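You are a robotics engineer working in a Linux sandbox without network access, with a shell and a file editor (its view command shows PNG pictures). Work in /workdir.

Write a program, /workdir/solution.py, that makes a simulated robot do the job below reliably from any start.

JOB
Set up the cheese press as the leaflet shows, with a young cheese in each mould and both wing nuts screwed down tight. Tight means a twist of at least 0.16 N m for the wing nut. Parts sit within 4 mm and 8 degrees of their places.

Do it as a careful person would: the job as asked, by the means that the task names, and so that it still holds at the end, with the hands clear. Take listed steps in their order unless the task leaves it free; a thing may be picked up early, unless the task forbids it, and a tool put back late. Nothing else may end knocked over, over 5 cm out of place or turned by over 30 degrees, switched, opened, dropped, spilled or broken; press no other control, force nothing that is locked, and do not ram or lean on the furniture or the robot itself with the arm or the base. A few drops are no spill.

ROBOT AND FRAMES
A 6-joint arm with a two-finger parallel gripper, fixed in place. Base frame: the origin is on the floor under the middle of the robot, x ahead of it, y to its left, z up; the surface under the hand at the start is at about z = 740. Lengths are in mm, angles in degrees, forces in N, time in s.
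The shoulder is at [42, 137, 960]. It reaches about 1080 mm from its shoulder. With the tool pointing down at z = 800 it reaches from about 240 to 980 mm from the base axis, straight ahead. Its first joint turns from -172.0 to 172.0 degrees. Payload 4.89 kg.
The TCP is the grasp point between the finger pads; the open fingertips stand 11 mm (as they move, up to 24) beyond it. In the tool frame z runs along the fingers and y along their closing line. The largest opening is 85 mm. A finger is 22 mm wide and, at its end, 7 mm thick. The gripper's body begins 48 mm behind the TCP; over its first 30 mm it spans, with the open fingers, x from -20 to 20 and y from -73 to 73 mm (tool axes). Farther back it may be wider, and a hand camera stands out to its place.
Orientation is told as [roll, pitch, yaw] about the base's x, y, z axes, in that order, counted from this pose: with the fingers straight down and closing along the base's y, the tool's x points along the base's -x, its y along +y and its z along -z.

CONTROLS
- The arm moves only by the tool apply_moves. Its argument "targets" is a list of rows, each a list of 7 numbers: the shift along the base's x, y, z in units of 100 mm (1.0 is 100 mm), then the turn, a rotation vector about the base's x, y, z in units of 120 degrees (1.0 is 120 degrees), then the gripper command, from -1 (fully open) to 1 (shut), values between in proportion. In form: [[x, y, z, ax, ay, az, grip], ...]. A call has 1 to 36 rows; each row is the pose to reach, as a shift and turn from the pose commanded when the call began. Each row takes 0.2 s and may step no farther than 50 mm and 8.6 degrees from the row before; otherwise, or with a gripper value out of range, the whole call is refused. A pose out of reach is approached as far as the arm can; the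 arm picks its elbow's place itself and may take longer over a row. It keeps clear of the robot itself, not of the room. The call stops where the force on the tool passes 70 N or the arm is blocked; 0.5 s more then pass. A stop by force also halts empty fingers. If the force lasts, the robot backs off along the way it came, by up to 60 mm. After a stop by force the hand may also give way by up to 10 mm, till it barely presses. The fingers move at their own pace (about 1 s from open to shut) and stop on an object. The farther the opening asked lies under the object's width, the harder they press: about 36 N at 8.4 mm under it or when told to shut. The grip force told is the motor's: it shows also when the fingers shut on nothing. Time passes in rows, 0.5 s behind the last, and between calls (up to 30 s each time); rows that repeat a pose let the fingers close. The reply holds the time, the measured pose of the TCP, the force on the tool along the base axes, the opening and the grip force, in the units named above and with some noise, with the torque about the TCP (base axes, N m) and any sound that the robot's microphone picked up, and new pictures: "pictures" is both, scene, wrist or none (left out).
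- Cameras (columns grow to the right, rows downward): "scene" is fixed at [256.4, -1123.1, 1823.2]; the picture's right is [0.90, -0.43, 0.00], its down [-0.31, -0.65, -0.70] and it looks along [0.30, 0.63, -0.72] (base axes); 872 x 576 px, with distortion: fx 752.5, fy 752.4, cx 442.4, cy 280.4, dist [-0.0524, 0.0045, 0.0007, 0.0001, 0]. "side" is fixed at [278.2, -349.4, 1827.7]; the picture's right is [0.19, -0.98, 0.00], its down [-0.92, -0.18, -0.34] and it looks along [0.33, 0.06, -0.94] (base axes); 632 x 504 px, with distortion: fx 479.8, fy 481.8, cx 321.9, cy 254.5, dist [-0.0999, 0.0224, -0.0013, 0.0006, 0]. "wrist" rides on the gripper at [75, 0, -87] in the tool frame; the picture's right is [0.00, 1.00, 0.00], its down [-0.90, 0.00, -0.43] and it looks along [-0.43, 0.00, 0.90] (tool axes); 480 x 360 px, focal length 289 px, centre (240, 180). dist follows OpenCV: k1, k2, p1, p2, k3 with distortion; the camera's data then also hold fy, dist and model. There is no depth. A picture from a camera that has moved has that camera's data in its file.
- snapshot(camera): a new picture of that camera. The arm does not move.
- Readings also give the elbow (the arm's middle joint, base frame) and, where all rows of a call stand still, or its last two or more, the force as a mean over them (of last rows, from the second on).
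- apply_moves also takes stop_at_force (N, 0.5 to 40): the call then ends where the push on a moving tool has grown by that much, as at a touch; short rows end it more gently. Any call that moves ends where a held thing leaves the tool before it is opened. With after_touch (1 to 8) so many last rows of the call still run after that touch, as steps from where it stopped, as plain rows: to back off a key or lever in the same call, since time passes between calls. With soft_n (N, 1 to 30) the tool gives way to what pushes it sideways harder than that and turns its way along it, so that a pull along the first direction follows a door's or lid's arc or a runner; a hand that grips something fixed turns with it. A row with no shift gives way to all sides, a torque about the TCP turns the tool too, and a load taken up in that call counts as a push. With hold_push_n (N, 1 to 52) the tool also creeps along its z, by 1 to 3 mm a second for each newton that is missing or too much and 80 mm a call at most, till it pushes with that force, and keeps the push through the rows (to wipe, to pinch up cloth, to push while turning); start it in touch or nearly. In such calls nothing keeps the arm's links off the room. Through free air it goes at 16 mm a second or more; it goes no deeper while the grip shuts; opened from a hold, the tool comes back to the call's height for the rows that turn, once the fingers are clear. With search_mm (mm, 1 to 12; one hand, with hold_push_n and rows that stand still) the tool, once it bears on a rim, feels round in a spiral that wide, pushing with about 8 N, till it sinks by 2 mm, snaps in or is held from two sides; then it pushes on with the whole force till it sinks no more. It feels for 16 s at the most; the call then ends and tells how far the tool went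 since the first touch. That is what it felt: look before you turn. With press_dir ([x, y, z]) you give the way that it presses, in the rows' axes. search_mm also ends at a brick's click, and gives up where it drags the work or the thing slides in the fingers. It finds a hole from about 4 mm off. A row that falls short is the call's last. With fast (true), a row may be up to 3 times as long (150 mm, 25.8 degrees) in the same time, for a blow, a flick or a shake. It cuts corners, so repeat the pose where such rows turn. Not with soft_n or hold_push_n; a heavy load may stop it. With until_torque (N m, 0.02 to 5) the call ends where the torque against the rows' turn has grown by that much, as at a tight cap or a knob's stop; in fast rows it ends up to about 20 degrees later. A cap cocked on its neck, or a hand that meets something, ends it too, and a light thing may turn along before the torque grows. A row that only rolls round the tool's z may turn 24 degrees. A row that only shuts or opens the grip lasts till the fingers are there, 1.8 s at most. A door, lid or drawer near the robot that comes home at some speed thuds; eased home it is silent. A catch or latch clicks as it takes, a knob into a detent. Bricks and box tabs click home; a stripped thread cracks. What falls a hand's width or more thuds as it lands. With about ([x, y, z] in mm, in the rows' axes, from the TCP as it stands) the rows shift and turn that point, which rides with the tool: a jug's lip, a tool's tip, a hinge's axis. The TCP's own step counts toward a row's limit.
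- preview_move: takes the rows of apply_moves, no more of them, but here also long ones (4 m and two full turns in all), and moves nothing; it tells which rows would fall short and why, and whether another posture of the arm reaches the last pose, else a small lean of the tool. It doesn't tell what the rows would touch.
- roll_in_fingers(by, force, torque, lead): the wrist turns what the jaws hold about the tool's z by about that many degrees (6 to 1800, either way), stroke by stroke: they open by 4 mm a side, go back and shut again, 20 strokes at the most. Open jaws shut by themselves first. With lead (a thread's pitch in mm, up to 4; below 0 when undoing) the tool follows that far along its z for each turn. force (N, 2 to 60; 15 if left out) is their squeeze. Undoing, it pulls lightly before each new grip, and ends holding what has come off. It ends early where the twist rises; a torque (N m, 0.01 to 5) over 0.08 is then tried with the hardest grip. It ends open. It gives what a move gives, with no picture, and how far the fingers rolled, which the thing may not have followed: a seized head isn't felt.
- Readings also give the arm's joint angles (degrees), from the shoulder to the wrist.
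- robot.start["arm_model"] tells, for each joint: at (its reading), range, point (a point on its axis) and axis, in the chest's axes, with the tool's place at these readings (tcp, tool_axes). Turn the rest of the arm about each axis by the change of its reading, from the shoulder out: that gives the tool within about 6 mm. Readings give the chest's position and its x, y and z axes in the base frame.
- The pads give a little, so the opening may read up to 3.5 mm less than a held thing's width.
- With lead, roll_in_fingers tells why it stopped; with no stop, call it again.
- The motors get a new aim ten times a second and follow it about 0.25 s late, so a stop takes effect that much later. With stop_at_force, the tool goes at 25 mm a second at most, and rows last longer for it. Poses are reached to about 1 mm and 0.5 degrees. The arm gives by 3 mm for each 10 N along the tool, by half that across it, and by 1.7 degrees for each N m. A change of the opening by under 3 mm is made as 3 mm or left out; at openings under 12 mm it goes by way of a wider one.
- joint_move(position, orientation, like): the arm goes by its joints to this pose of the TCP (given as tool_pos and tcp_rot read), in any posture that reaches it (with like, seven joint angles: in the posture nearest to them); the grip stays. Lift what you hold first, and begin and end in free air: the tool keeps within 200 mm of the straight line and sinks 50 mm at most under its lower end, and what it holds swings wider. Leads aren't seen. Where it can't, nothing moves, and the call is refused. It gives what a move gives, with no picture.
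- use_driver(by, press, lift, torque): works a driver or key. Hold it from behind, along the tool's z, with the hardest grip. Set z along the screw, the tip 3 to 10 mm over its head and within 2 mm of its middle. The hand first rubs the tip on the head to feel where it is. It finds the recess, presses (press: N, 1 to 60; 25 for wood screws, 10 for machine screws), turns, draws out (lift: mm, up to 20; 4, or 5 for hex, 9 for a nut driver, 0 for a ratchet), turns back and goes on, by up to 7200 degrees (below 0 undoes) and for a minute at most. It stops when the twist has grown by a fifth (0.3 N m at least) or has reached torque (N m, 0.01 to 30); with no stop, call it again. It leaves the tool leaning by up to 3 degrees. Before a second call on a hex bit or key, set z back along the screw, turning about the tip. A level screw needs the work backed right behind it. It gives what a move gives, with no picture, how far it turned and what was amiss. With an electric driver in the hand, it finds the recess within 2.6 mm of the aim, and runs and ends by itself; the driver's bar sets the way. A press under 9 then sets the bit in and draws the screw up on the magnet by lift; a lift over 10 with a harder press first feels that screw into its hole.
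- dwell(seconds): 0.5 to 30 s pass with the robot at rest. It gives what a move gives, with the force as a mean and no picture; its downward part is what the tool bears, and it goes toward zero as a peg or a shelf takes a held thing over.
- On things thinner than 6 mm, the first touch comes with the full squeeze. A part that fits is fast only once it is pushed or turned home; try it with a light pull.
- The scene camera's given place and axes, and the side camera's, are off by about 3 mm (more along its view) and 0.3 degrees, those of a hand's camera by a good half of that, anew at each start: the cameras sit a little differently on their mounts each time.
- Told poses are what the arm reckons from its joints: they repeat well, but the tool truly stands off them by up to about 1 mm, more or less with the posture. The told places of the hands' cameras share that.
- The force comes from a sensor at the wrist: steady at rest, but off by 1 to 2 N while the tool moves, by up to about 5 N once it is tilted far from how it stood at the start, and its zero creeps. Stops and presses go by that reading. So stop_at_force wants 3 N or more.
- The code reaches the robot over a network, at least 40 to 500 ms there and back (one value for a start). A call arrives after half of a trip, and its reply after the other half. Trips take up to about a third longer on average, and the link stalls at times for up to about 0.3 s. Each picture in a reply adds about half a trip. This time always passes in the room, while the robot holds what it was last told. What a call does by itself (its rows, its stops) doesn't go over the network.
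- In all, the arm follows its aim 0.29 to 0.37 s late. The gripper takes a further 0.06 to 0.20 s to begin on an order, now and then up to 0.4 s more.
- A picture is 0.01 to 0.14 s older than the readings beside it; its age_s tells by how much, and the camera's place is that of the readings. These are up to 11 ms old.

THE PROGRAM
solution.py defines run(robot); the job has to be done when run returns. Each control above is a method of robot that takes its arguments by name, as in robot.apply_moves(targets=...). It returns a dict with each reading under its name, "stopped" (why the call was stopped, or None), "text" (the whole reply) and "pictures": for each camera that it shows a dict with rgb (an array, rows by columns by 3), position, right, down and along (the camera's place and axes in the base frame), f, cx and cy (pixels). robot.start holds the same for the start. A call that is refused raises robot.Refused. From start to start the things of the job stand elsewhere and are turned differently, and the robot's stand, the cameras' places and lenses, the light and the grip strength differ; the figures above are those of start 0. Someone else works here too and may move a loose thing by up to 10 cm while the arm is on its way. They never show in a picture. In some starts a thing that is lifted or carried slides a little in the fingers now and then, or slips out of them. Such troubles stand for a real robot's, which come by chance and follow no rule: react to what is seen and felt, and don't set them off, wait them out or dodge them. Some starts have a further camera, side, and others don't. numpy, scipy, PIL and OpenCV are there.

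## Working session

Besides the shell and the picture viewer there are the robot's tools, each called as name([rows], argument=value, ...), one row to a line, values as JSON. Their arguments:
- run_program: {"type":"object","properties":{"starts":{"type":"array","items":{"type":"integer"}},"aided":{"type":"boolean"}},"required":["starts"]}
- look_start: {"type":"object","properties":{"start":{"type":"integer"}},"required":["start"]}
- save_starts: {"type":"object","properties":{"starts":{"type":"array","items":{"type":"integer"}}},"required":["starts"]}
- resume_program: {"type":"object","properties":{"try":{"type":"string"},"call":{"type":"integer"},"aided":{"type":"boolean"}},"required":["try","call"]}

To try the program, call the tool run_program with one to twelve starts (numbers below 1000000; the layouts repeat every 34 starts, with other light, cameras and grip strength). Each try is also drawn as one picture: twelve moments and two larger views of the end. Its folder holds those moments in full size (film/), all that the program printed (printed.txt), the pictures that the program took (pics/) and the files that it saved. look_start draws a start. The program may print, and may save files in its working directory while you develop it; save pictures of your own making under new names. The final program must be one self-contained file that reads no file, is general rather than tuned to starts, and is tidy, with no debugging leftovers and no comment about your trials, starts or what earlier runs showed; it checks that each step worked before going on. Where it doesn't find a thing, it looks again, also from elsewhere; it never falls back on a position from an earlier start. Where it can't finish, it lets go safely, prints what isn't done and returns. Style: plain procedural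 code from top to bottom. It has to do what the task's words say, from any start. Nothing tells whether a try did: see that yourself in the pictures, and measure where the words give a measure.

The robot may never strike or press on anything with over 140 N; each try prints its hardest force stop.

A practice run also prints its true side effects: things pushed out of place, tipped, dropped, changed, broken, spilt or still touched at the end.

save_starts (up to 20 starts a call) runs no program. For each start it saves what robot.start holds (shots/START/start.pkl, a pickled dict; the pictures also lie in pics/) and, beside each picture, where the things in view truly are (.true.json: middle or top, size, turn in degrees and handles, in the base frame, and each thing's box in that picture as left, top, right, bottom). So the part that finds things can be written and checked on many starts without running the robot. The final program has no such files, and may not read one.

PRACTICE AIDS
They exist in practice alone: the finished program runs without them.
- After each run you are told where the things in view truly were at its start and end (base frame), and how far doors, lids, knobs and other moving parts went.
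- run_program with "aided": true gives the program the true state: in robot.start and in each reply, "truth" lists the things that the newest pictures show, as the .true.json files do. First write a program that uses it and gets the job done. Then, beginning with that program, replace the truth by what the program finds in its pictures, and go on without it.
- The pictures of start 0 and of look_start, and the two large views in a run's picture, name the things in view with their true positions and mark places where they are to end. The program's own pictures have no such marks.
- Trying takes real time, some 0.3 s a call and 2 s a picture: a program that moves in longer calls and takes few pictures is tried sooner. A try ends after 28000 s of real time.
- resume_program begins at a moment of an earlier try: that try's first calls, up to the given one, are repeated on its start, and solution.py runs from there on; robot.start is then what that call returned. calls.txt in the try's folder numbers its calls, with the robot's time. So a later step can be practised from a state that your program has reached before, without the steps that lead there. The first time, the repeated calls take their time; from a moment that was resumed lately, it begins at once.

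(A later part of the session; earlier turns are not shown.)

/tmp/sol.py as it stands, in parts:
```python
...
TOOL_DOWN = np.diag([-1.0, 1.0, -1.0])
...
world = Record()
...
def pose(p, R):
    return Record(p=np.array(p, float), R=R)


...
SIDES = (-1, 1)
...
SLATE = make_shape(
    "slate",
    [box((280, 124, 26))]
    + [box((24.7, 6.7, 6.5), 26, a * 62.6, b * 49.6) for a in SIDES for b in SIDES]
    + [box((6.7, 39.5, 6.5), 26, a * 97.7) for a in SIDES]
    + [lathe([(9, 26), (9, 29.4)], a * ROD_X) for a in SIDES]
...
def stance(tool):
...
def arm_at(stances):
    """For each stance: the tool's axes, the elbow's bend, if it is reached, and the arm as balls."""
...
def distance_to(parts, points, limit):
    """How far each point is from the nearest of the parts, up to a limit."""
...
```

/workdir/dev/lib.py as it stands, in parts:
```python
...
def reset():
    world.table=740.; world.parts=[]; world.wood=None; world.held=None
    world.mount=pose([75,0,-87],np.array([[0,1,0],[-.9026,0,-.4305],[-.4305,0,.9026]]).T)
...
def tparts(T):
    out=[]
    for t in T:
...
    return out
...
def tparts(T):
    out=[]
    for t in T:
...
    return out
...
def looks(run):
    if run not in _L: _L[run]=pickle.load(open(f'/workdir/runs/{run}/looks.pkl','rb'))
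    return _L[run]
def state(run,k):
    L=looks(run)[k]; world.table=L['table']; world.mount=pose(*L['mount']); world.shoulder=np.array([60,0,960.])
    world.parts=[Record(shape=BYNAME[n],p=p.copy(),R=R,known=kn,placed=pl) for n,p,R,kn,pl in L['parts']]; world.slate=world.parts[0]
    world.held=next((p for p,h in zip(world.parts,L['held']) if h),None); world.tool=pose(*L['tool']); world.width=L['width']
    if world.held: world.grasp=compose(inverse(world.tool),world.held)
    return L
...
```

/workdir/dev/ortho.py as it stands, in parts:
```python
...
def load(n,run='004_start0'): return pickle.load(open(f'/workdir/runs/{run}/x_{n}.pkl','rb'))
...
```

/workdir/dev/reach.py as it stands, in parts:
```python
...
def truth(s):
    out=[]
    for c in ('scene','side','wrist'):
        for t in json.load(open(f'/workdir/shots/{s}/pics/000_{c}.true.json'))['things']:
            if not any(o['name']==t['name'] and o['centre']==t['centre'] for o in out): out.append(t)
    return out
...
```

```bash
cd /workdir; cat src/h_handling.py src/i_press.py src/j_run.py; cat dev/debug.py dev/build.sh
```

```text
# ---------------------------------------------------------------- taking and putting

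def confirm(part, views, doubt=4.0):
    """Refines the place of a part that is in view."""
    trial = pose(part.p, part.R)
    if fit_on_table(part, views, doubt, (8, 5, 3, 2, 1.5)) < 0.5:
        set_pose(part, trial)
        raise RuntimeError(f"the {part.shape.name} is not where it was")


def see_grasp(view, leeway):
    """Refines how the held part sits in the fingers, and returns the picture's support."""
    seen = fit(world.held, [view], leeway, world.tool.R, (3, 2, 1.5) if max(leeway) < 2 else (16, 10, 6, 3, 2, 1.5))
    world.grasp = compose(inverse(world.tool), world.held)
    return seen


def check_grasp(view):
    """Notices if the held part has slid or swung in the fingers."""
    part, grasp = world.held, world.grasp
    sag = 1.0 if part.shape is TRAY else 0.1
    tries = [(see_grasp(view, (0.1, 0.1, 0.1, sag, 0.3, 0.2)), world.grasp)]
    if tries[0][0] < world.grasp_support - 0.08:
        for drop in (0, 4, 8):
            set_pose(part, shifted(compose(world.tool, grasp), -drop * Z))
            tries.append((see_grasp(view, (3, 0.2, 3, sag, 5, 0.5)) - 0.03, world.grasp))
        world.grasp_support, world.grasp = max(tries, key=lambda t: t[0])
        set_pose(part, compose(world.tool, world.grasp))


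def squeeze(part, grip):
    """Shuts the fingers on the part; on a cheese just so far that they carry it."""
    opening = grip.shut
    set_grip(opening)
    while part.shape is CHEESE and world.reading["finger_force"] < 3 and opening > grip.shut - 3:
        opening -= np.clip((4.5 - world.reading["finger_force"]) / 3.3, 0.4, 0.8)
        set_grip(opening + 6)
        set_grip(opening)


def take(part, grip):
    """Comes down on the part by sight and grips it."""
    if grip is None:
        raise RuntimeError(f"no way to grip the {part.shape.name}")
    world.focus, world.grip, world.opening = middle(part), grip, grip.opening
    hold = compose(inverse(part), grip.tool)
    views = []
    if part.shape is BAR:
        across = heading(part.R[:, 0]) + 90
        views = look_from(middle(part), [across if np.cos(np.radians(across)) > 0 else across + 180], 230)
    travel(shifted(grip.tool, HOVER * Z))
    confirm(part, views + [look()])
    goal = compose(part, hold)
    if not np.isfinite(pose_costs([goal], hand_balls(grip.opening - 2), others(part))[0]):
        raise RuntimeError(f"no room to grip the {part.shape.name}")
    travel(shifted(goal, 45 * Z))
    if lower(goal.p, [goal.p[2] - 4], force=5) > 2.5:
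        raise RuntimeError(f"the fingers met something at the {part.shape.name}")
    before = middle(part)
    confirm(part, views + [look()], doubt=1.5)
    if length(middle(part) - before) > 3:
        raise RuntimeError(f"the {part.shape.name} has shifted")
    squeeze(part, grip)
    if not holds():
        raise RuntimeError(f"the {part.shape.name} was not gripped")
    world.held, world.grasp = part, compose(inverse(world.tool), part)
    world.rest = stood_up(part.R) if upright(part) else part.R
    world.grasp.p[1] -= (world.grasp.p + world.grasp.R @ grip.point)[1]
    set_pose(part, compose(world.tool, world.grasp))
    world.grasp_support = see_grasp(look(), (0.2 if part.shape is BAR else 1, 0.5, 0.1, 0.3, 0.3, 1))
    rise(30)


def tool_for(place):
    """The tool's pose that brings the held part to a place."""
    return compose(place, inverse(world.grasp))


def bring_over(place, height):
    """Carries the held part to so high above a place, and looks how it then sits in the fingers."""
    travel(shifted(tool_for(place), (height + 25) * Z))
    world.focus, view = place.p, look()
    check_grasp(view)
    return view


def let_go():
    world.held = None
    set_grip(world.grip.opening)
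    rise()


def put_down(R):
    """Sets the held part down at a free place, turned like R but for its yaw."""
    part = world.held
    place = free_place(part, R)
    bring_over(place, 0)
    goal = tool_for(place)
    travel(shifted(goal, 15 * Z))
    if lower(goal.p - 1.2 * Z, [goal.p[2]]) > 5:
        raise RuntimeError(f"something is in the way of the {part.shape.name}")
    let_go()
    set_pose(part, place)
    confirm(part, [look()])


def make_ready(part):
    """Fetches the part nearer and stands it up, till it can be taken from straight above."""
    for _ in range(5):
        if plain_grip(part):
            return
        grip = None if upright(part) else righting_grip(part)
        R = quarter_turned(part, grip) if grip else part.R
        take(part, grip or fetching_grip(part))
        put_down(R)
    raise RuntimeError(f"the {part.shape.name} cannot be made ready")


# ---------------------------------------------------------------- building the press
# For each shape: the heights of its underside, over that of the thing it goes on, at which
# it comes to rest and at which it enters.

SEATS = {"tray": (26, 32.5), "mould": (4, 10.4), "cheese": (4, 70), "follower": (44, 70),
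         "bar": (130, ROD_TOP), "spring": (146, ROD_TOP), "wing nut": (186.5, ROD_TOP)}
NUT_SEATED, PITCH = 178.0, 1.45
TIGHT = 0.25


def seat_point(part, base, offset):
    """Where the part's underside comes to rest, and how far above that it enters."""
    rest, entry = SEATS[part.shape.name]
    return base.p + base.R @ [offset, 0, rest], entry - rest


def seat_turn(part, base, offset):
    """Of the turns in which the held part fits, the one that suits the arm best."""
    point, _ = seat_point(part, base, offset)
    if part.shape is NUT:
        return stood_up(hand_turn(heading(point - world.shoulder) + 90) @ world.grasp.R)
    if part.shape.round:
        turns = [turn(Z, yaw) @ stood_up(part.R) for yaw in range(0, 360, 10)]
    else:
        turns = [turn(Z, heading(base.R[:, 0]) + yaw) for yaw in (0, 180)]
    sunk = 45 * Z * (part.shape is CHEESE)
    costs = pose_costs([tool_for(pose(point + sunk, R)) for R in turns], hand_balls(world.grip.opening),
                       [other for other in others(part) if other is not base or base.shape is not MOULD])
    if not np.isfinite(costs).any():
        raise RuntimeError(f"no room to put the {part.shape.name} in")
    return turns[costs.argmin()]


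def check_base(base, view):
    if support(world.slate, [view], unseen=1) < 0.35:
        raise RuntimeError("the slate is not where it was")
    if base is not world.slate:
        fit(base, [view], (0.4, 0.4, 0, 0, 0, 0 if base.shape.round else 0.2), reaches=(2, 1.5))


def insert(part, base, offset, R):
    """Lowers the held part into its seat, feeling for the way in if it lands on a rim.
    Returns whether it got there."""
    point, entry = seat_point(part, base, offset)
    check_base(base, bring_over(pose(point, R), entry))
    point, entry = seat_point(part, base, offset)
    travel(shifted(tool_for(pose(point, R)), (entry + 12) * Z))
    goal = point - world.tool.R @ world.grasp.p
    marks = [goal[2], goal[2] + entry]
    if base.shape is MOULD:
        goal[2] = max(goal[2], base.p[2] + 72 + fingertip(world.grip.width))
    if lower(goal, marks) > 2.5 and part.shape is not CHEESE:
        send([(0 * Z, 0 * Z)] * 5, hold_push_n=3, search_mm=3)
        check_load()
    return world.tool.p[2] - goal[2] < 2.5


def spin(degrees, step, sink=0.0, **options):
    """Turns the tool about the upright, clockwise if below 0. True if nothing stopped it."""
    count = int(np.ceil(abs(degrees) / step))
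    return send([(-sink * k / count * Z, degrees * k / count * Z) for k in range(1, count + 1)], **options)


def start_thread():
    """Turns the held nut on under a light push, and tries with a light pull if it has taken."""
    spin(-240, 20, hold_push_n=3)
    follow([shifted(world.aim, -0.0 * Z)] * 2)
    height, pushing = world.tool.p[2], world.reading["contact_force"][2]
    follow([shifted(world.aim, 2.5 * Z)] * 3)
    taken = world.tool.p[2] - height < 1.2 and world.reading["contact_force"][2] < pushing - 2
    follow([shifted(world.aim, -2.5 * Z)])
    check_load()
    return taken


def cheese_shows(mould, view):
    """Whether the inside of the mould is yellower than its wall."""
    away = unit((mould.p - camera(view).p) * [1, 1, 0])
    inside, wall = (np.median(sample(tone(view), project(view, mould.p + points[None]))[0], axis=0) for points in
                    (circle(6, 44) + 8 * away, circle(3, 45) * [0.3, 0.3, 1] - 30 * away))
    return inside[1] > wall[1] + 0.03


def check_seated(part, base, offset):
    """Looks whether the part sits in its place, and notes where exactly."""
    point, _ = seat_point(part, base, offset)
    view = look()
    if part.shape is CHEESE:
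        part.p = point
        seated = cheese_shows(base, view)
    else:
        views = [view] + (look_from(point, [heading(point - world.shoulder)], 200) if part.shape is TRAY else [])
        seen = fit(part, views, (1.5, 1.5, 1.5, 1, 1, 0 if part.shape.round else 2))
        seated = seen > 0.4 and length(part.p - point) < 3.5 and angle_between(part.R[:, 2], Z) < 6
        if seated and part.shape in (TRAY, MOULD):
            part.p[2], part.R = point[2], stood_up(part.R)
            fit(part, views, (1.5, 1.5, 0, 0, 0, 0 if part.shape.round else 1), reaches=(3, 2, 1.5))
    if not seated:
        raise RuntimeError(f"the {part.shape.name} does not sit in its place")
    part.placed = True


def put_in(part, base, offset):
    """One step of the leaflet: the part goes onto the base, so far along it from its middle."""
    make_ready(part)
    take(part, plain_grip(part))
    for _ in range(3):
        if insert(part, base, offset, seat_turn(part, base, offset)) and (part.shape is not NUT or start_thread()):
            let_go()
            return check_seated(part, base, offset)
        rise(max(20, base.p[2] + SEATS[part.shape.name][1] + 15 - part.p[2]))
    raise RuntimeError(f"the {part.shape.name} does not go in")


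def twist():
    """The torque against turning clockwise, as the middle one of three readings."""
    readings = []
    for _ in range(3):
        note(world.robot.dwell(seconds=0.5))
        readings.append(world.reading["torque"][2])
    return float(np.median(readings))


def turn_nut(nut, degrees, step, **options):
    """Turns the gripped nut clockwise, following its thread. True if the torque stayed low."""
    before = world.tool.R
    free = spin(-degrees, step, PITCH * degrees / 360, **options)
    turned = (30 - heading((world.tool.R @ before.T)[:, 0])) % 360 - 30
    nut.R = turn(Z, -turned) @ nut.R
    nut.p[2] = max(nut.p[2] - PITCH * turned / 360, world.slate.p[2] + NUT_SEATED)
    return free


def screw_down(nut):
    """Grips the nut by its hub and runs it down by half turns, then tightens it by degrees."""
    world.focus = nut.p
    world.grip = Record(width=18, opening=55)
    world.opening = world.grip.opening
    reach = (fingertip(18) + 4) * Z
    tools = [pose(nut.p + reach, hand_turn(heading(nut.R[:, 0]) + yaw)) for yaw in (0, 180)]
    tool = min(tools, key=lambda t: abs(stance(t)[5] + 1.4))
    travel(shifted(tool, 45 * Z))
    if lower(tool.p, [], force=5) > 2.5:
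        raise RuntimeError("the fingers met something at the wing nut")
    for _ in range(24):
        idle = world.reading["torque"][2]
        set_grip(0)
        if not holds():
            raise RuntimeError("the wing nut was not gripped")
        room = 140 - np.degrees(stance(world.aim)[5])
        if not turn_nut(nut, min(180, room), 8, until_torque=0.11):
            for _ in range(10):
                torque = twist() - idle
                if torque >= TIGHT:
                    let_go()
                    return check_screwed_down(nut, torque)
                turn_nut(nut, 3, 3)
        set_grip(world.grip.opening)
        back = np.clip(np.degrees(stance(world.aim)[5]) + 170, 0, 359) // 180 * 180
        if back:
            spin(back, 23)
    raise RuntimeError("the wing nut does not get tight")


def check_screwed_down(nut, torque):
    views = look_around(nut.p + 8 * Z, 60, 180)
    fit(nut, views, (0.5, 0.5, 3, 0, 0, 20), reaches=(10, 6, 3, 2, 1.5))
    gap = nut.p[2] - world.slate.p[2] - NUT_SEATED
    if gap > 3:
        raise RuntimeError(f"the wing nut is stuck {gap:.0f} mm above its spring")
    print(f"wing nut tightened to {torque:.2f} N m")


# ---------------------------------------------------------------- the job

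def recover():
    """After a mishap: gets clear, looks where things are now, and puts down what is held."""
    if not world.held:
        set_grip(max(world.grip.opening, world.width))
    rise()
    if not world.held:
        world.opening = OPEN
    if world.area is not None:
        spot = np.array([*world.focus[:2], world.table + 20])
        take_stock(look_around(spot, 60, 340), spot, 260, toppled=True)
        if any(part.shape is not LEAFLET for part in missing()):
            search_table()
    if world.held:
        put_down(world.rest)


def insist(action, *arguments):
    """Does one step, and tries it anew after each mishap."""
    for attempt in range(6):
        try:
            if attempt:
                recover()
            return action(*arguments)
        except RuntimeError as error:
            print(f"Trouble: {error}.")
    raise RuntimeError("too many mishaps")


def withdraw():
    """Sets down what is still held and takes the hand up and away."""
    if world.held:
        try:
            put_down(world.rest)
        except RuntimeError:
            pass
    if world.held:
        lower(world.aim.p - (middle(world.held)[2] - world.table) * Z, [])
    let_go()
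    overview([(420, world.aim.p[1] / 2)])


def begin(robot):
    start = robot.start
    world.robot, world.held, world.wood, world.area = robot, None, None, None
    note(start)
    world.aim, world.focus, world.opening = world.tool, world.tool.p, OPEN
    world.grip = Record(width=OPEN, opening=OPEN)
    world.shoulder = np.add(start["chest position"], start["arm_model"]["point"][0])
    world.table, world.wall = 740.0, np.inf
    picture = start["pictures"]["wrist"]
    eye = pose(picture["position"], np.transpose([picture[axis] for axis in ("right", "down", "along")]))
    world.mount = compose(inverse(world.tool), eye)
    world.mount.R = Rotation.from_matrix(world.mount.R).as_matrix()
    world.parts = [make_part(shape, 0 * Z, np.eye(3)) for shape in SHAPES + SHAPES[4:]]
    for part in world.parts:
        part.known = False
    world.slate = world.parts[0]


def run(robot):
    begin(robot)
    slate = world.slate
    (tray,), moulds, cheeses, followers, (bar,), springs, nuts = (
        [part for part in world.parts if part.shape is shape]
        for shape in (TRAY, MOULD, CHEESE, FOLLOWER, BAR, SPRING, NUT))
    steps = [("find the parts", find_everything), ("feel the slate", feel_height), ("measure the rods", gauge_rods)]
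    steps += [("bring the parts within reach", make_ready, part) for part in world.parts[2:]]
    steps += [("put the tray on the slate", put_in, tray, slate, 0)]
    steps += [("stand a mould in the tray", put_in, m, tray, side * SEAT_X) for m, side in zip(moulds, SIDES)]
    steps += [("put a cheese in a mould", put_in, c, m, 0) for c, m in zip(cheeses, moulds)]
    steps += [("set a follower on a cheese", put_in, f, m, 0) for f, m in zip(followers, moulds)]
    steps += [("measure the rods", gauge_rods), ("lay the bar on the followers", put_in, bar, slate, 0)]
    steps += [("slip a spring over a rod", put_in, s, slate, side * ROD_X) for s, side in zip(springs, SIDES)]
    steps += [("start a wing nut on a rod", put_in, n, slate, side * ROD_X) for n, side in zip(nuts, SIDES)]
    steps += [("screw a wing nut down tight", screw_down, nut) for nut in nuts]
    try:
        while steps:
            insist(*steps[0][1:])
            steps.pop(0)
        print("The press is set up.")
    except (RuntimeError, robot.Refused) as error:
        print(f"Gave up: {error}. Not done: {'; '.join(dict.fromkeys(step[0] for step in steps))}.")
    try:
        withdraw()
    except (RuntimeError, robot.Refused) as error:
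        print(f"The hand could not withdraw: {error}.")


# ================================================================ development only
import pickle as _pk, time as _time, traceback as _tb
_D = Record(log=None, looks=[], truth=None, calls=0, t0=_time.process_time())
def _say(*a):
    if _D.log is None: _D.log = open("log.txt", "w")
    _D.log.write(" ".join(map(str, a)) + "\n"); _D.log.flush()
def _r(v, n=1): return np.round(np.asarray(v, float), n).tolist()
def _true(part):
    c = [t for t in (_D.truth or []) if t["name"].split()[-1] == part.shape.name.split()[-1]]
    if not c: return ""
    t = min(c, key=lambda t: length(np.array(t["centre"]) - middle(part)))
    e = f"err {_r(middle(part) - t['centre'])} tilt {angle_between(part.R[:, 2], Z):.1f}/{t['tilt']}"
    if not part.shape.round: e += f" dyaw {(heading(part.R[:, 0]) - t['yaw'] + 90) % 180 - 90:.1f}"
    return e
class _Spy:
    def __init__(s, r): s.r, s.start, s.Refused = r, r.start, r.Refused
    def __getattr__(s, name):
        def call(**k):
            r = getattr(s.r, name)(**k); _D.calls += 1
            if name == "snapshot":
                _D.truth = r.get("truth")
                _D.looks.append(dict(call=_D.calls, tool=(world.tool.p, world.tool.R), width=world.width, truth=_D.truth, table=world.table,
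                    mount=(world.mount.p, world.mount.R), held=[p is world.held for p in world.parts], f=r["pictures"]["wrist"]["f"],
                    parts=[(p.shape.name, p.p.copy(), p.R, p.known, p.placed) for p in world.parts]))
                _pk.dump(_D.looks, open("looks.pkl", "wb")); _say(f"    {_D.calls} LOOK {len(_D.looks) - 1}")
            else:
                extra = [l for l in r["text"].split("\n") if l.split(":")[0] not in ("time_s", "tool_pos", "tcp_rot", "contact_force", "mean force", "torque", "opening", "finger_force", "joint angles", "elbow", "chest position", "chest axes", "joints allow a turn about the tool's z of", "truth")]
                _say(f"    {_D.calls} t{r['time_s']} n{len(k.get('targets', []))}", *[f"{a[:5]}={b}" for a, b in k.items() if a != "targets"], r["tool_pos"], r["tcp_rot"], "F", r["contact_force"], "T", r["torque"][2], "w", r["opening"], r["finger_force"], " | ".join(extra)[:230])
            return r
        return call
def _wrap(name, show):
    f = globals()[name]
    def g(*a, **k):
        out = f(*a, **k); _say(" ", name, show(out, *a, **k)); return out
    globals()[name] = g
def _trace(name):
    f = globals()[name]
    def g(*a, **k):
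        _say(name, *[x.shape.name if hasattr(x, "known") else f"tilt{x.tilt} c{x.cost:.0f}" if hasattr(x, "tilt") else "" for x in a], f"cpu {_time.process_time() - _D.t0:.0f}")
        try: return f(*a, **k)
        except RuntimeError as e:
            _say("!!", name, e); raise
    globals()[name] = g
_fit, _detect = fit, detect
def fit(part, views, leeway, *a, **k):
    m, R = middle(part), part.R; s = _fit(part, views, leeway, *a, **k)
    if any(part is p for p in world.parts):
        _say(f"  fit {part.shape.name} v{len(views)} {list(leeway)} s={s:.2f} moved {_r(middle(part) - m)} {_r(rotvec(part.R @ R.T))} at {_r(part.p)}", _true(part))
    return s
_wrap("detect", lambda out, shape, *a, **k: f"{shape.name} {[(_r(p.p), round(heading(p.R[:, 0])), round(angle_between(p.R[:, 2], Z))) for p in out]}")
_wrap("gauge_rods", lambda out: f"mount {_r(world.mount.p, 2)} {_r(rotvec(world.mount.R), 2)} table {world.table:.1f} wall {world.wall:.0f}")
_wrap("check_grasp", lambda out, v: f"support {support(world.held, [v]):.2f}/{world.grasp_support:.2f} grasp {_r(world.grasp.p)} {_true(world.held)}")
_wrap("check_base", lambda out, b, v: f"slate support {support(world.slate, [v], 1):.2f}")
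_wrap("lower", lambda out, *a, **k: f"short {out:.1f}")
_wrap("start_thread", lambda out: out)
_wrap("cheese_shows", lambda out, *a: out)
for _n in "put_in take put_down insert screw_down recover search_table find_everything feel_height check_seated".split(): _trace(_n)
_run = run
def run(robot):
    try: _run(_Spy(robot))
    except Exception:
        print(_tb.format_exc()[-900:])
    print(f"sim {world.reading['time_s']} cpu {_time.process_time() - _D.t0:.0f}")
#!/bin/bash
cd /workdir; cat src/[a-y]_*.py > solution.py; [ "$1" = d ] && cat dev/debug.py >> solution.py; [ -n "$2" ] && cat "$2" >> solution.py; python3 -m pyflakes solution.py 2>/dev/null; python3 -c "import ast;ast.parse(open('solution.py').read())"; wc -l solution.py
```

```bash
cd /workdir; grep -n "leant" runs/*/log.txt runs/*/printed.txt runs/*/calls.txt | cut -c1-420; cat dev/t12.py; cat dev/mock.py; cat dev/lib.py
```

```text
runs/010_start10/log.txt:115:    73 t161.7 n9 stop_=4 [527.7, 482.5, 773.3] [-0.1, 60.3, -179.5] F [-1.8, 1.2, -0.2] T -0.09 w 44.0 27.8 the forearm leant on something, up to 67 N | hardest press of base, trunk or arm so far: 67 N
runs/010_start10/log.txt:119:    74 t163.6 n5 [527.4, 479.6, 830.6] [1.0, 59.8, -178.8] F [-1.3, 1.3, -1.2] T -0.12 w 44.0 26.9 the forearm leant on something, up to 68 N | hardest press of base, trunk or arm so far: 68 N
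runs/010_start33/log.txt:53:    34 t79.6 n13 stop_=5 [850.3, 469.3, 779.1] [1.0, -30.2, -52.0] F [-1.4, -0.2, 1.2] T 0.11 w 56.4 0.1 the forearm leant on something, up to 59 N | hardest press of base, trunk or arm so far: 58 N
runs/010_start33/log.txt:57:    35 t80.9 n2 [850.3, 469.3, 779.2] [1.0, -30.2, -52.0] F [-1.1, 0.1, 1.1] T 0.08 w 56.4 0.0 the forearm leant on something, up to 60 N | hardest press of base, trunk or arm so far: 60 N
runs/010_start33/log.txt:58:    36 t82.9 n5 [847.1, 467.4, 830.0] [-0.3, -30.0, -51.4] F [-1.7, -0.1, 0.1] T 0.12 w 56.4 0.2 the forearm leant on something, up to 60 N | hardest press of base, trunk or arm so far: 60 N
from lib import *
reset(); state('010_start33',14); s=world.slate; s.p=np.array([722.6,249.6,740.]); 
for p,rot in(([846.3,467.4,809.7],[-0.2,-30.0,-51.4]),([850.3,469.3,779.1],[1.0,-30.2,-52.0])):
    t=pose(p,Rotation.from_euler('xyz',rot,degrees=True).as_matrix()@TOOL_DOWN); st=stance(t); a=arm_at(st[None]); d=distance_to([s],a.balls[0],200)-a.radii
    print(np.degrees(st[3:]),a.bend,d.round(),a.balls[0,[0,17,18,19,20,21,24,25,30]].round())
print([s.p+s.R@[k*116,0,188] for k in SIDES],s.R)
from lib import *
class Rob:
    class Refused(Exception): pass
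    def __init__(s,n):
        s.start=pickle.load(open(f'/workdir/shots/{n}/start.pkl','rb')); s.p=np.array(s.start['tool_pos'],float); s.R=Rotation.from_euler('xyz',s.start['tcp_rot'],degrees=True).as_matrix()@TOOL_DOWN; s.t=0; s.w=85; s.pics=0; s.calls=0
    def rd(s,stop=None):
        w=max(s.w,world.grip.width if s.w<world.grip.width<80 else 0)
        return dict(tool_pos=s.p,tcp_rot=Rotation.from_matrix(s.R@TOOL_DOWN).as_euler('xyz',degrees=True),opening=w,finger_force=5,stopped=stop,contact_force=[0,0,0],torque=[0,0,0])
    def apply_moves(s,targets,**k):
        T=np.array(targets); assert len(T)<=36; q,Q=s.p,s.R
        for r in T:
            p=s.p+r[:3]*100; R=turn(r[3:6]*120,1)@s.R; a=rotvec(R@Q.T)
            assert length(p-q)<=50,length(p-q)
            assert length(a)<=8.6 or (length(a)<=24 and abs(unit(a)@R[:,2])>.99),length(a)
            assert arm_at(stance(pose(p,R))[None]).reached[0],(p,np.degrees(stance(pose(p,R))[3:]))
            q,Q=p,R
        s.p,s.R=q,Q; s.w=(1-T[-1,6])*42.5; s.t+=.2*len(T)+.7; s.calls+=1
        return s.rd()
def mock(n):
    r=Rob(n); T=truth(n); log=[]
    def fe():
        P=tparts(T)
        if not any(p.shape is LEAFLET for p in P):
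            P.append(make_part(LEAFLET,[max(887,P[0].p[0]+270),P[0].p[1]-370],turn(Z,-8)))
            while distance_to([P[-1]],np.vstack(solid_corners(P[:-1])),50).min()<15: P[-1].p[0]+=10
        for w in world.parts:
            k=[i for i,p in enumerate(P) if p.shape is w.shape][0]; set_pose(w,P.pop(k)); w.known=True
        sol.survey(0)
        world.wall=np.vstack(solid_corners(others()))[:,0].max()+25
        world.area=ConvexHull([p.p[:2] for p in others() if p.shape is not LEAFLET]).equations
    def look(): r.pics+=1; return None
    def cs(part,base,off):
        part.p=seat_point(part,base,off)[0]; part.placed=True
    def ins(action,*a):
        t=time.time()
        try: action(*a)
        except RuntimeError as e:
            if action is sol.feel_height and 'felt' in str(e): return
            log.append(f'!!{action.__name__} {a[0].shape.name if a else ""}: {e}'); world.held=None
        if time.time()-t>8: log.append(f'[{time.time()-t:.0f}s]')
    def tk(part,grip):
        if grip and (grip.tilt or grip.cost or clearance(stance(grip.tool)[None],hand_balls(grip.opening),others(part))[0]<5): log.append(f'{part.shape.name[-4:]}:{grip.tilt}/c{grip.cost:.0f}/g{clearance(stance(grip.tool)[None],hand_balls(grip.opening),others(part))[0]:.0f}')
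        TK(part,grip)
    sol.find_everything=fe; sol.look=look; sol.fit=lambda *a,**k:1; sol.support=lambda *a,**k:1; sol.check_seated=cs; sol.insist=ins; sol.take=tk
    sol.start_thread=lambda: sol.spin(-240,20); sol.screw_down=lambda n:None; sol.print=lambda *a:None
    t=time.time(); sol.run(r); print(n,f'sim {r.t:.0f}s calls {r.calls} pics {r.pics} cpu {time.time()-t:.0f}',' '.join(log),flush=True)
def why(st,b,parts):
    a=arm_at(st[None]); c=np.vstack([a.balls[0],st[:3]+b[:,:3]@a.R[0].T]); r=np.r_[a.radii,b[:,3]]
    if not a.reached[0]: return f'unreached bend {a.bend[0]:.0f} {np.degrees(st[3:]).round()}'
    L=[(c[:,2]-740-r+15*(r<8),'table'),(world.wall-c[:,0]-r,'wall')]+[(distance_to([o],c,90)-r,o.shape.name) for o in parts]
    d,n=min(L,key=lambda l:l[0].min()); return f'{d.min():.0f} {n} ball{d.argmin()}'
PP=sol.plan_path
def pp(start,goal,balls,parts):
    c=PP(start,goal,balls,parts)
    if c is None and os.environ.get('V'):
        a,b=stance(start),stance(goal); print('  from',a[:3].round(),np.degrees(a[3:]).round(),why(a,balls,parts),'to',b[:3].round(),np.degrees(b[3:]).round(),why(b,balls,parts))
        for h in 740+np.array([150,210,270,340,440]):
            cs=[a,raised(a,h),raised(b,h),b]; path=np.vstack([np.linspace(c,d,20) for c,d in zip(cs,cs[1:])]); g=clearance(path,balls,parts); k=g.argmin(); print('     ',h,k,path[k,:3].round(),why(path[k],balls,parts))
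        os.environ['V']=os.environ['V'][1:]
    return c
import os
sol.plan_path=pp
TK=sol.take
for n in map(int,sys.argv[1:]): mock(n)
import sys,glob,pickle,json,time,numpy as np,cv2,types
np.set_printoptions(precision=2,suppress=True,linewidth=200)
src=''.join(open(f).read() for f in sorted(glob.glob('/workdir/src/[a-y]_*.py')))
open('/tmp/sol.py','w').write(src)
sys.path.insert(0,'/tmp'); sys.path.insert(0,'/workdir/dev')
from sol import *
import sol
from reach import truth
SH={'slate':SLATE,'leaflet':LEAFLET,'tray':TRAY,'bar':BAR,'mould':MOULD,'cheese':CHEESE,'follower':FOLLOWER,'spring':SPRING,'nut':NUT}
def reset():
    world.table=740.; world.parts=[]; world.wood=None; world.held=None
    world.mount=pose([75,0,-87],np.array([[0,1,0],[-.9026,0,-.4305],[-.4305,0,.9026]]).T)
def lv(f):
    w=pickle.load(open(f,'rb')); return make_view(w,pose(w['tool_pos'],w['R']),w['opening'])
def tparts(T):
    out=[]
    for t in T:
        s=SH[t['name'].split()[-1]]; out.append(make_part(s,t['centre'],turn(Z,t['yaw']+90*(s is LEAFLET))@turn(X,t['tilt'])))
    return out
def draw(view,parts,zoom=None,size=480):
    im=np.ascontiguousarray(view.rgb[:,:,::-1]).astype(np.uint8); A=np.array([[2,0,.5],[0,2,.5]],float); sz=(960,720)
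    if zoom is not None:
        uv=project(view,zoom.p+zoom.shape.corners@zoom.R.T); uv=np.clip(uv,0,[480,360]); m=(uv.min(0)+uv.max(0))/2; h=(uv.max(0)-uv.min(0)).max()/2+10; s=size/2/h
        A=np.array([[s,0,size/2-m[0]*s],[0,s,size/2-m[1]*s]]); sz=(size,size)
    im=cv2.warpAffine(im,A,sz,flags=cv2.INTER_CUBIC)
    for p in parts:
        for m in edge_matches(p,[view],2):
            uv=m.target-m.normals*m.offset[:,None]
            for q,ok in zip(uv*A[0,0]+A[:,2],m.found&(abs(m.offset)<1.1)):
                cv2.circle(im,(int(round(q[0])),int(round(q[1]))),1,(0,255,0) if ok else (0,0,255),-1)
    return im
def sheet(ims,k,f='/workdir/dev/v.png'):
    ims=list(ims)
    while len(ims)%k: ims.append(ims[0]*0)
    cv2.imwrite(f,np.vstack([np.hstack(ims[i:i+k]) for i in range(0,len(ims),k)]))
def tparts(T):
    out=[]
    for t in T:
        s=SH[t['name'].split()[-1]]; out.append(make_part(s,t['centre'],turn(Z,t['yaw']+90*(s is LEAFLET))@turn(X,t['tilt'])))
    return out
def survey_views(s,pat='x_s?.pkl'):
    V=[lv(f) for f in sorted(glob.glob(f'/workdir/runs/009_start{s}/'+pat))]
    return V
STARTS=[1,2,4,8,9,13,17,18,20,22,28,30]
def fitted(s):
    P,m=pickle.load(open(f'/workdir/dev/fit{s}.pkl','rb')); return [Record(shape=[x for x in SH.values() if x.name==n][0],p=p,R=R,placed=False,known=True) for n,p,R in P],m
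BYNAME={s.name:s for s in SHAPES}
_L={}
def looks(run):
    if run not in _L: _L[run]=pickle.load(open(f'/workdir/runs/{run}/looks.pkl','rb'))
    return _L[run]
def state(run,k):
    L=looks(run)[k]; world.table=L['table']; world.mount=pose(*L['mount']); world.shoulder=np.array([60,0,960.])
    world.parts=[Record(shape=BYNAME[n],p=p.copy(),R=R,known=kn,placed=pl) for n,p,R,kn,pl in L['parts']]; world.slate=world.parts[0]
    world.held=next((p for p,h in zip(world.parts,L['held']) if h),None); world.tool=pose(*L['tool']); world.width=L['width']
    if world.held: world.grasp=compose(inverse(world.tool),world.held)
    return L
def rview(run,k):
    L=looks(run)[k]; F=sorted(glob.glob(f'/workdir/runs/{run}/pics/*_wrist.png'))[1:]
    return make_view(dict(rgb=cv2.imread(F[k])[:,:,::-1],f=L['f'],cx=240,cy=180),pose(*L['tool']),L['width'])
def label(im,t): cv2.putText(im,str(t),(4,16),0,.55,(0,255,255),2); return im
```

```bash
cd /workdir; python3 - <<'E'
import pickle
s=pickle.load(open('shots/0/start.pkl','rb'))
import pprint
pprint.pprint(s['arm_model'])
print(s['text'] if 'text' in s else s.keys())
E
ls runs/010_start33 runs/010_start33/film
```

```text
{'at': [7.31, 1.75, 0.0, 106.14, 108.06, 90.06, 7.3],
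 'axis': [[0.0, 0.0, 1.0],
          [-0.1273, 0.9919, 0.0],
          [0.0, 0.0, 0.0],
          [-0.1273, 0.9919, 0.0],
          [0.1273, -0.9919, 0.0],
          [-0.9919, -0.1273, -0.003],
          [0.0031, -0.0006, -1.0]],
 'point': [[60.0, 0.0, 0.0],
           [42.4, 136.9, 0.0],
           [42.4, 136.9, 0.0],
           [72.0, 8.6, 424.8],
           [442.0, 56.1, 304.4],
           [425.8, 182.1, 304.4],
           [525.3, 194.7, 204.7]],
 'range': [[-170.0, 170.0],
           [-95.0, 112.0],
           [0.0, 0.0],
           [2.0, 164.0],
           [-66.0, 273.0],
           [-170.0, 170.0],
           [-175.0, 175.0]],
 'slides': [False, False, False, False, False, False, False],
 'tcp': [525.7, 194.6, 62.6],
 'tool_axes': [[-1.0, -0.0002, -0.0031],
               [-0.0002, 1.0, -0.0006],
               [0.0031, -0.0006, -1.0]]}
time_s: 0.0
tool_pos: [525.5, 194.7, 1022.7]
tcp_rot: [0.0, -0.2, 0.0]
contact_force: [0.0, 0.0, 0.0]
torque: [0.0, 0.0, 0.0]
opening: 85.3
finger_force: 0.1
joint angles: [7.3, 1.7, 0.0, 106.1, 108.1, 90.1, 7.3]
elbow: [72.0, 8.9, 1384.9]
chest position: [0.1, 0.0, 959.9]
chest axes: [[1.0, 0.0, 0.0], [0.0, 1.0, 0.0], [0.0, 0.0, 1.0]]
runs/010_start33:
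calls.txt
film
film.png
log.txt
looks.pkl
pics
printed.txt
solution.py

runs/010_start33/film:
00_0s.png
01_36s.png
02_65s.png
03_93s.png
04_124s.png
05_156s.png
06_215s.png
07_275s.png
08_343s.png
09_431s.png
10_542s.png
11_665s.png
```

```bash
cd /workdir/dev; sed -n 100,122p ../runs/010_start10/log.txt | cut -c1-250; sed -n 44,60p ../runs/010_start33/log.txt | cut -c1-250; cat > t12.py <<'E'
from lib import *
for run,k,poses in (('010_start33',14,[([846.3,467.4,809.7],[-0.2,-30.0,-51.4]),([850.3,469.3,779.1],[1.0,-30.2,-52.0])]),('010_start10',20,[([527.7, 482.5, 773.3],[-0.1, 60.3, -179.5]),([527.4, 479.6, 830.6],[1.0, 59.8, -178.8])])):
  reset(); state(run,k); s=world.slate
  T=tparts(truth(int(run.split('start')[1]))); s=[p for p in T if p.shape is SLATE][0]
  for p,rot in poses:
    t=pose(p,Rotation.from_euler('xyz',rot,degrees=True).as_matrix()@TOOL_DOWN); st=stance(t); a=arm_at(st[None]); d=distance_to([s],a.balls[0],200)-a.radii
    print(np.degrees(st[3:]),a.bend,d.round(),(a.balls[0,:,2]-740-a.radii).round(),a.balls[0,[0,17,18,19,20,21,24,25,30]].round())
  print([s.p+s.R@[k*116,0,188] for k in SIDES])
E
python3 t12.py
```

```text
  fit wing nut v1 [4.0, 4.0, 0.2, 0, 0, 8] s=0.76 moved [1.0, 1.3, -5.4] [0.0, -0.0, -0.7] at [525.6, 503.2, 746.7] err [-1.5, 1.9, -2.3] tilt 90.0/90 dyaw -0.6
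    64 t143.5 n3 [524.9, 481.0, 810.3] [-0.1, -30.2, 89.5] F [0.5, 0.1, 1.0] T 0.02 w 56.4 0.0 
    65 t147.0 n13 stop_=5 [525.2, 481.0, 765.3] [-0.1, -30.2, 89.5] F [1.3, -0.2, 1.4] T 0.08 w 56.4 0.1 
  lower short 0.2
    66 LOOK 25
  fit wing nut v1 [1.5, 1.5, 0.2, 0, 0, 8] s=0.72 moved [0.4, 0.4, 0.6] [0.0, 0.0, -0.3] at [526.0, 503.7, 747.3] err [-1.2, 2.3, -1.7] tilt 90.0/90 dyaw -0.9
    67 t150.0 n2 [525.2, 480.9, 765.5] [-0.1, -30.2, 89.5] F [1.2, 0.0, 1.7] T 0.08 w 44.0 27.5 
    68 LOOK 26
  fit wing nut v1 [1, 0.5, 0.1, 0.2, 0.3, 1] s=0.76 moved [-0.0, 0.1, 0.0] [0.1, 0.2, -0.3] at [525.6, 503.7, 747.3] err [-0.7, 2.4, -1.7] tilt 90.1/90 dyaw -1.2
    69 t151.9 n3 [524.9, 480.8, 795.3] [0.0, -30.2, 89.5] F [1.1, -0.1, 0.5] T 0.06 w 44.0 27.3 
put_down  cpu 15
    70 t157.1 n21 [527.3, 479.3, 791.3] [1.2, 60.1, -178.7] F [-1.6, 1.7, -0.9] T -0.16 w 44.0 27.7 
    71 LOOK 27
  check_grasp support 0.81/0.76 grasp [-10.6, -0.1, 27.2] err [1.6, -0.7, -3.1] tilt 0.2/1 dyaw 0.0
    72 t158.9 n3 [527.5, 479.7, 781.8] [1.2, 60.1, -178.7] F [-1.9, 1.7, -0.2] T -0.14 w 44.0 27.8 
    73 t161.7 n9 stop_=4 [527.7, 482.5, 773.3] [-0.1, 60.3, -179.5] F [-1.8, 1.2, -0.2] T -0.09 w 44.0 27.8 the forearm leant on something, up to 67 N | hardest press of base, trunk or arm so far: 67 N
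  lower short 7.9
!! put_down something is in the way of the wing nut
recover cpu 15
    74 t163.6 n5 [527.4, 479.6, 830.6] [1.0, 59.8, -178.8] F [-1.3, 1.3, -1.2] T -0.12 w 44.0 26.9 the forearm leant on something, up to 68 N | hardest press of base, trunk or arm so far: 68 N
    75 t169.2 n23 [556.1, 437.6, 995.4] [-0.1, -0.1, 104.5] F [-0.7, 0.2, -0.2] T 0.0 w 44.0 27.8 hardest press of base, trunk or arm so far: 68 N
    76 LOOK 28
    77 t172.6 n11 [514.0, 449.2, 996.0] [0.1, -0.1, 44.8] F [-0.3, 0.0, -0.6] T 0.01 w 44.0 27.9 hardest press of base, trunk or arm so far: 68 N
    30 LOOK 13
  fit slate v6 [4.0, 4.0, 0.2, 0, 0, 8] s=0.83 moved [-0.1, -0.8, -3.0] [0.0, 0.0, 0.1] at [722.3, 249.6, 738.4] err [-0.7, -0.4, -1.6] tilt 0.0/0 dyaw 0.1
  fit slate v6 [2, 2, 0, 0.15, 0.15, 1] s=0.91 moved [0.3, -0.1, 0.0] [-0.0, 0.1, -0.2] at [722.4, 249.4, 738.4] err [-0.4, -0.5, -1.6] tilt 0.1/0 dyaw -0.0
  gauge_rods mount [75.42, -0.9, -86.48] [-19.93, -19.9, 88.43] table 741.4 wall 1139
take wing nut tilt30 c12 cpu 12
    31 t74.1 n13 [844.7, 468.8, 833.2] [-0.3, -30.0, -51.9] F [-1.8, -0.1, 1.3] T 0.15 w 56.4 0.1 
    32 LOOK 14
  fit wing nut v1 [4.0, 4.0, 0.2, 0, 0, 8] s=0.81 moved [2.3, -0.6, -3.7] [0.0, 0.0, 0.7] at [861.0, 450.4, 747.4] err [0.9, -1.8, -1.6] tilt 90.0/90 dyaw -0.2
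    33 t76.0 n3 [846.3, 467.4, 809.7] [-0.2, -30.0, -51.4] F [-0.5, -0.1, 1.5] T 0.06 w 56.4 0.1 
    34 t79.6 n13 stop_=5 [850.3, 469.3, 779.1] [1.0, -30.2, -52.0] F [-1.4, -0.2, 1.2] T 0.11 w 56.4 0.1 the forearm leant on something, up to 59 N | hardest press of base, trunk or arm so far: 58 N
  lower short 14.7
!! take the fingers met something at the wing nut
recover cpu 12
    35 t80.9 n2 [850.3, 469.3, 779.2] [1.0, -30.2, -52.0] F [-1.1, 0.1, 1.1] T 0.08 w 56.4 0.0 the forearm leant on something, up to 60 N | hardest press of base, trunk or arm so far: 60 N
    36 t82.9 n5 [847.1, 467.4, 830.0] [-0.3, -30.0, -51.4] F [-1.7, -0.1, 0.1] T 0.12 w 56.4 0.2 the forearm leant on something, up to 60 N | hardest press of base, trunk or arm so far: 60 N
    37 t86.2 n12 [764.0, 510.9, 974.7] [0.1, -14.8, -29.7] F [-0.9, -0.8, -0.1] T 0.04 w 85.2 0.0 hardest press of base, trunk or arm so far: 60 N
    38 LOOK 15
[ -4.8  119.65  80.02] [24.13] [140. 140. 140. 159. 159. 159. 159. 159. 159. 158. 136. 114.  98.  81.  64.  51.  48.  44.  39.  41.  56.  70.  84. 100. 120. 158. 158. 153. 140. 131. 124. 158. 158. 158. 147. 137. 131. 126.] [272. 272. 272. 285. 281. 277. 274. 270. 266. 263. 259. 255. 252. 248. 244. 241. 237. 234. 229. 229. 229. 229. 229. 229. 229. 238. 236. 234. 232. 230. 228. 255. 235. 216. 196. 177. 157. 138.] [[ 403.  226. 1072.]
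 [ 728.  391. 1015.]
 [ 758.  385. 1011.]
 [ 747.  406. 1011.]
 [ 735.  426. 1011.]
 [ 723.  446. 1011.]
 [ 689.  507. 1011.]
 [ 780.  567. 1020.]
 [ 676.  508. 1010.]]
[ -5.87 119.69  80.  ] [24.61] [140. 140. 140. 159. 159. 159. 159. 159. 159. 146. 124. 101.  78.  60.  43.  25.  17.  13.  16.  21.  33.  48.  67.  87. 107. 158. 155. 140. 127. 118. 111. 158. 158. 149. 143. 138. 133. 128.] [256. 256. 256. 267. 263. 258. 253. 249. 244. 239. 235. 230. 225. 220. 216. 211. 206. 202. 196. 196. 196. 196. 196. 196. 196. 207. 205. 202. 200. 197. 195. 224. 204. 185. 165. 146. 126. 107.] [[ 407.  228. 1056.]
 [ 729.  391.  983.]
 [ 759.  386.  978.]
 [ 747.  406.  978.]
 [ 736.  426.  978.]
 [ 724.  446.  978.]
 [ 689.  507.  978.]
 [ 781.  568.  989.]
 [ 677.  508.  977.]]
[array([723.  , 366.  , 929.42]), array([723.  , 134.  , 929.42])]
[ -50.12  129.4  -152.  ] [107.16] [140. 140. 140. 159. 159. 159. 159. 159. 159. 159. 159. 159. 159. 159. 159. 159. 159. 159. 158. 158. 158. 158. 158. 158. 158. 158. 158. 158. 158. 158. 158. 158. 158. 158. 158. 158. 154. 134.] [393. 393. 393. 374. 352. 329. 307. 284. 261. 239. 216. 194. 171. 148. 126. 103.  81.  58.  34.  34.  34.  34.  34.  34.  34. 119. 100.  82.  64.  45.  27. 121. 110.  99.  88.  77.  65.  54.] [[ 281.  279. 1193.]
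 [ 364.  342.  839.]
 [ 383.  334.  816.]
 [ 366.  349.  816.]
 [ 348.  365.  816.]
 [ 331.  381.  816.]
 [ 279.  428.  816.]
 [ 322.  485.  901.]
 [ 270.  428.  809.]]
[ -49.31  129.51 -151.9 ] [109.88] [140. 140. 140. 159. 159. 159. 159. 159. 159. 159. 159. 159. 159. 159. 159. 159. 159. 159. 158. 158. 158. 158. 158. 158. 158. 158. 158. 158. 158. 158. 158. 158. 158. 158. 158. 158. 158. 158.] [441. 441. 441. 424. 402. 380. 358. 336. 314. 292. 271. 249. 227. 205. 183. 161. 139. 117.  94.  94.  94.  94.  94.  94.  94. 178. 160. 141. 123. 105.  87. 180. 169. 158. 146. 135. 124. 112.] [[ 257.  252. 1241.]
 [ 362.  339.  898.]
 [ 382.  332.  876.]
 [ 365.  348.  876.]
 [ 348.  364.  876.]
 [ 331.  379.  876.]
 [ 279.  427.  876.]
 [ 323.  484.  960.]
 [ 270.  427.  869.]]
[array([661.89, 420.56, 931.78]), array([682.11, 189.44, 931.78])]
```

View /workdir/runs/010_start33/film/03_93s.png

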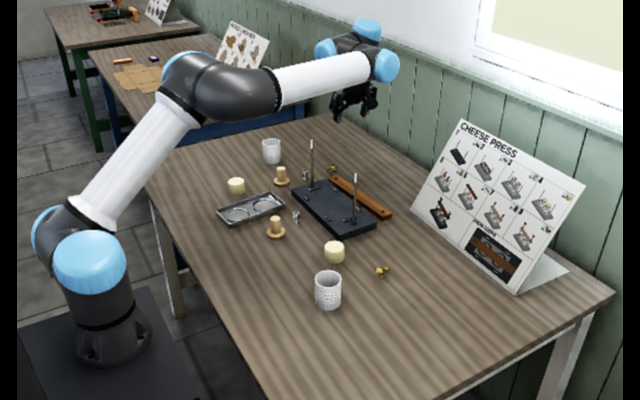

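```bash
cd /workdir/dev; sed -n 70,76p ../runs/010_start10/calls.txt | cut -c1-300; python3 - <<'E'
from lib import *
for t in truth(10): print(t['name'],t['centre'],t['size'])
L=looks('010_start10')
for k in (27,28,29,30):
    print(k,[(t['name'],t['centre']) for t in L[k]['truth']])
E
ls ../runs/010_start10/film; grep -n "UR\|ur5\|import" reach.py | head
```

```text
70 157.1 s apply_moves
71 157.3 s snapshot
72 158.9 s apply_moves
73 161.7 s apply_moves
74 163.6 s apply_moves
75 169.2 s apply_moves
76 169.4 s snapshot
cheese press slate [672.0, 305.0, 834.0] [280.0, 124.0, 188.0]
whey tray [432.0, 353.0, 750.0] [186.0, 90.0, 20.0]
cheese mould [838.0, 487.0, 775.0] [61.0, 61.0, 70.0]
young cheese [531.0, 660.0, 760.0] [52.0, 52.0, 40.0]
beech follower [656.0, 604.0, 768.0] [52.0, 52.0, 56.0]
press spring [524.0, 539.0, 756.0] [20.0, 20.0, 32.0]
cheese mould [485.0, -24.0, 775.0] [61.0, 61.0, 70.0]
young cheese [711.0, 23.0, 760.0] [52.0, 52.0, 40.0]
beech follower [914.0, 298.0, 768.0] [52.0, 52.0, 56.0]
press spring [466.0, 98.0, 756.0] [20.0, 20.0, 32.0]
oak press bar [803.0, 288.0, 748.0] [276.0, 36.0, 16.0]
wing nut [527.0, 490.0, 749.0] [44.0, 19.0, 23.0]
wing nut [471.0, 189.0, 749.0] [44.0, 19.0, 23.0]
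27 [('cheese press slate', [672.0, 305.0, 834.0]), ('whey tray', [432.0, 353.0, 750.0]), ('cheese mould', [571.0, 79.0, 775.0]), ('young cheese', [531.0, 660.0, 760.0]), ('beech follower', [656.0, 604.0, 768.0]), ('press spring', [524.0, 539.0, 756.0]), ('cheese mould', [485.0, -24.0, 775.0]), ('young cheese', [711.0, 23.0, 760.0]), ('beech follower', [914.0, 298.0, 768.0]), ('press spring', [466.0, 98.0, 756.0]), ('oak press bar', [803.0, 288.0, 748.0]), ('wing nut', [544.0, 480.0, 783.0]), ('wing nut', [495.0, 205.0, 751.0])]
28 [('cheese press slate', [672.0, 305.0, 834.0]), ('whey tray', [431.0, 353.0, 750.0]), ('cheese mould', [571.0, 79.0, 775.0]), ('young cheese', [531.0, 660.0, 760.0]), ('beech follower', [656.0, 604.0, 768.0]), ('press spring', [524.0, 539.0, 756.0]), ('cheese mould', [485.0, -24.0, 775.0]), ('young cheese', [711.0, 23.0, 760.0]), ('beech follower', [914.0, 298.0, 768.0]), ('press spring', [466.0, 98.0, 756.0]), ('oak press bar', [803.0, 288.0, 748.0]), ('wing nut', [557.0, 437.0, 977.0]), ('wing nut', [495.0, 205.0, 751.0])]
29 [('cheese press slate', [672.0, 305.0, 834.0]), ('whey tray', [431.0, 353.0, 750.0]), ('cheese mould', [571.0, 79.0, 775.0]), ('young cheese', [531.0, 660.0, 760.0]), ('beech follower', [656.0, 604.0, 768.0]), ('press spring', [524.0, 539.0, 756.0]), ('cheese mould', [485.0, -24.0, 775.0]), ('young cheese', [711.0, 23.0, 760.0]), ('beech follower', [914.0, 298.0, 768.0]), ('press spring', [466.0, 98.0, 756.0]), ('oak press bar', [803.0, 288.0, 748.0]), ('wing nut', [515.0, 449.0, 978.0]), ('wing nut', [495.0, 205.0, 751.0])]
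30 [('cheese press slate', [672.0, 305.0, 834.0]), ('whey tray', [431.0, 353.0, 750.0]), ('cheese mould', [571.0, 79.0, 775.0]), ('young cheese', [531.0, 660.0, 760.0]), ('beech follower', [656.0, 604.0, 768.0]), ('press spring', [524.0, 539.0, 756.0]), ('cheese mould', [485.0, -24.0, 775.0]), ('young cheese', [711.0, 23.0, 760.0]), ('beech follower', [914.0, 298.0, 768.0]), ('press spring', [466.0, 98.0, 756.0]), ('oak press bar', [803.0, 288.0, 748.0]), ('wing nut', [504.0, 492.0, 977.0]), ('wing nut', [495.0, 205.0, 751.0])]
00_0s.png
01_34s.png
02_62s.png
03_98s.png
04_126s.png
05_159s.png
06_212s.png
07_270s.png
08_340s.png
09_426s.png
10_529s.png
11_639s.png
1:import json, numpy as np, cv2
```

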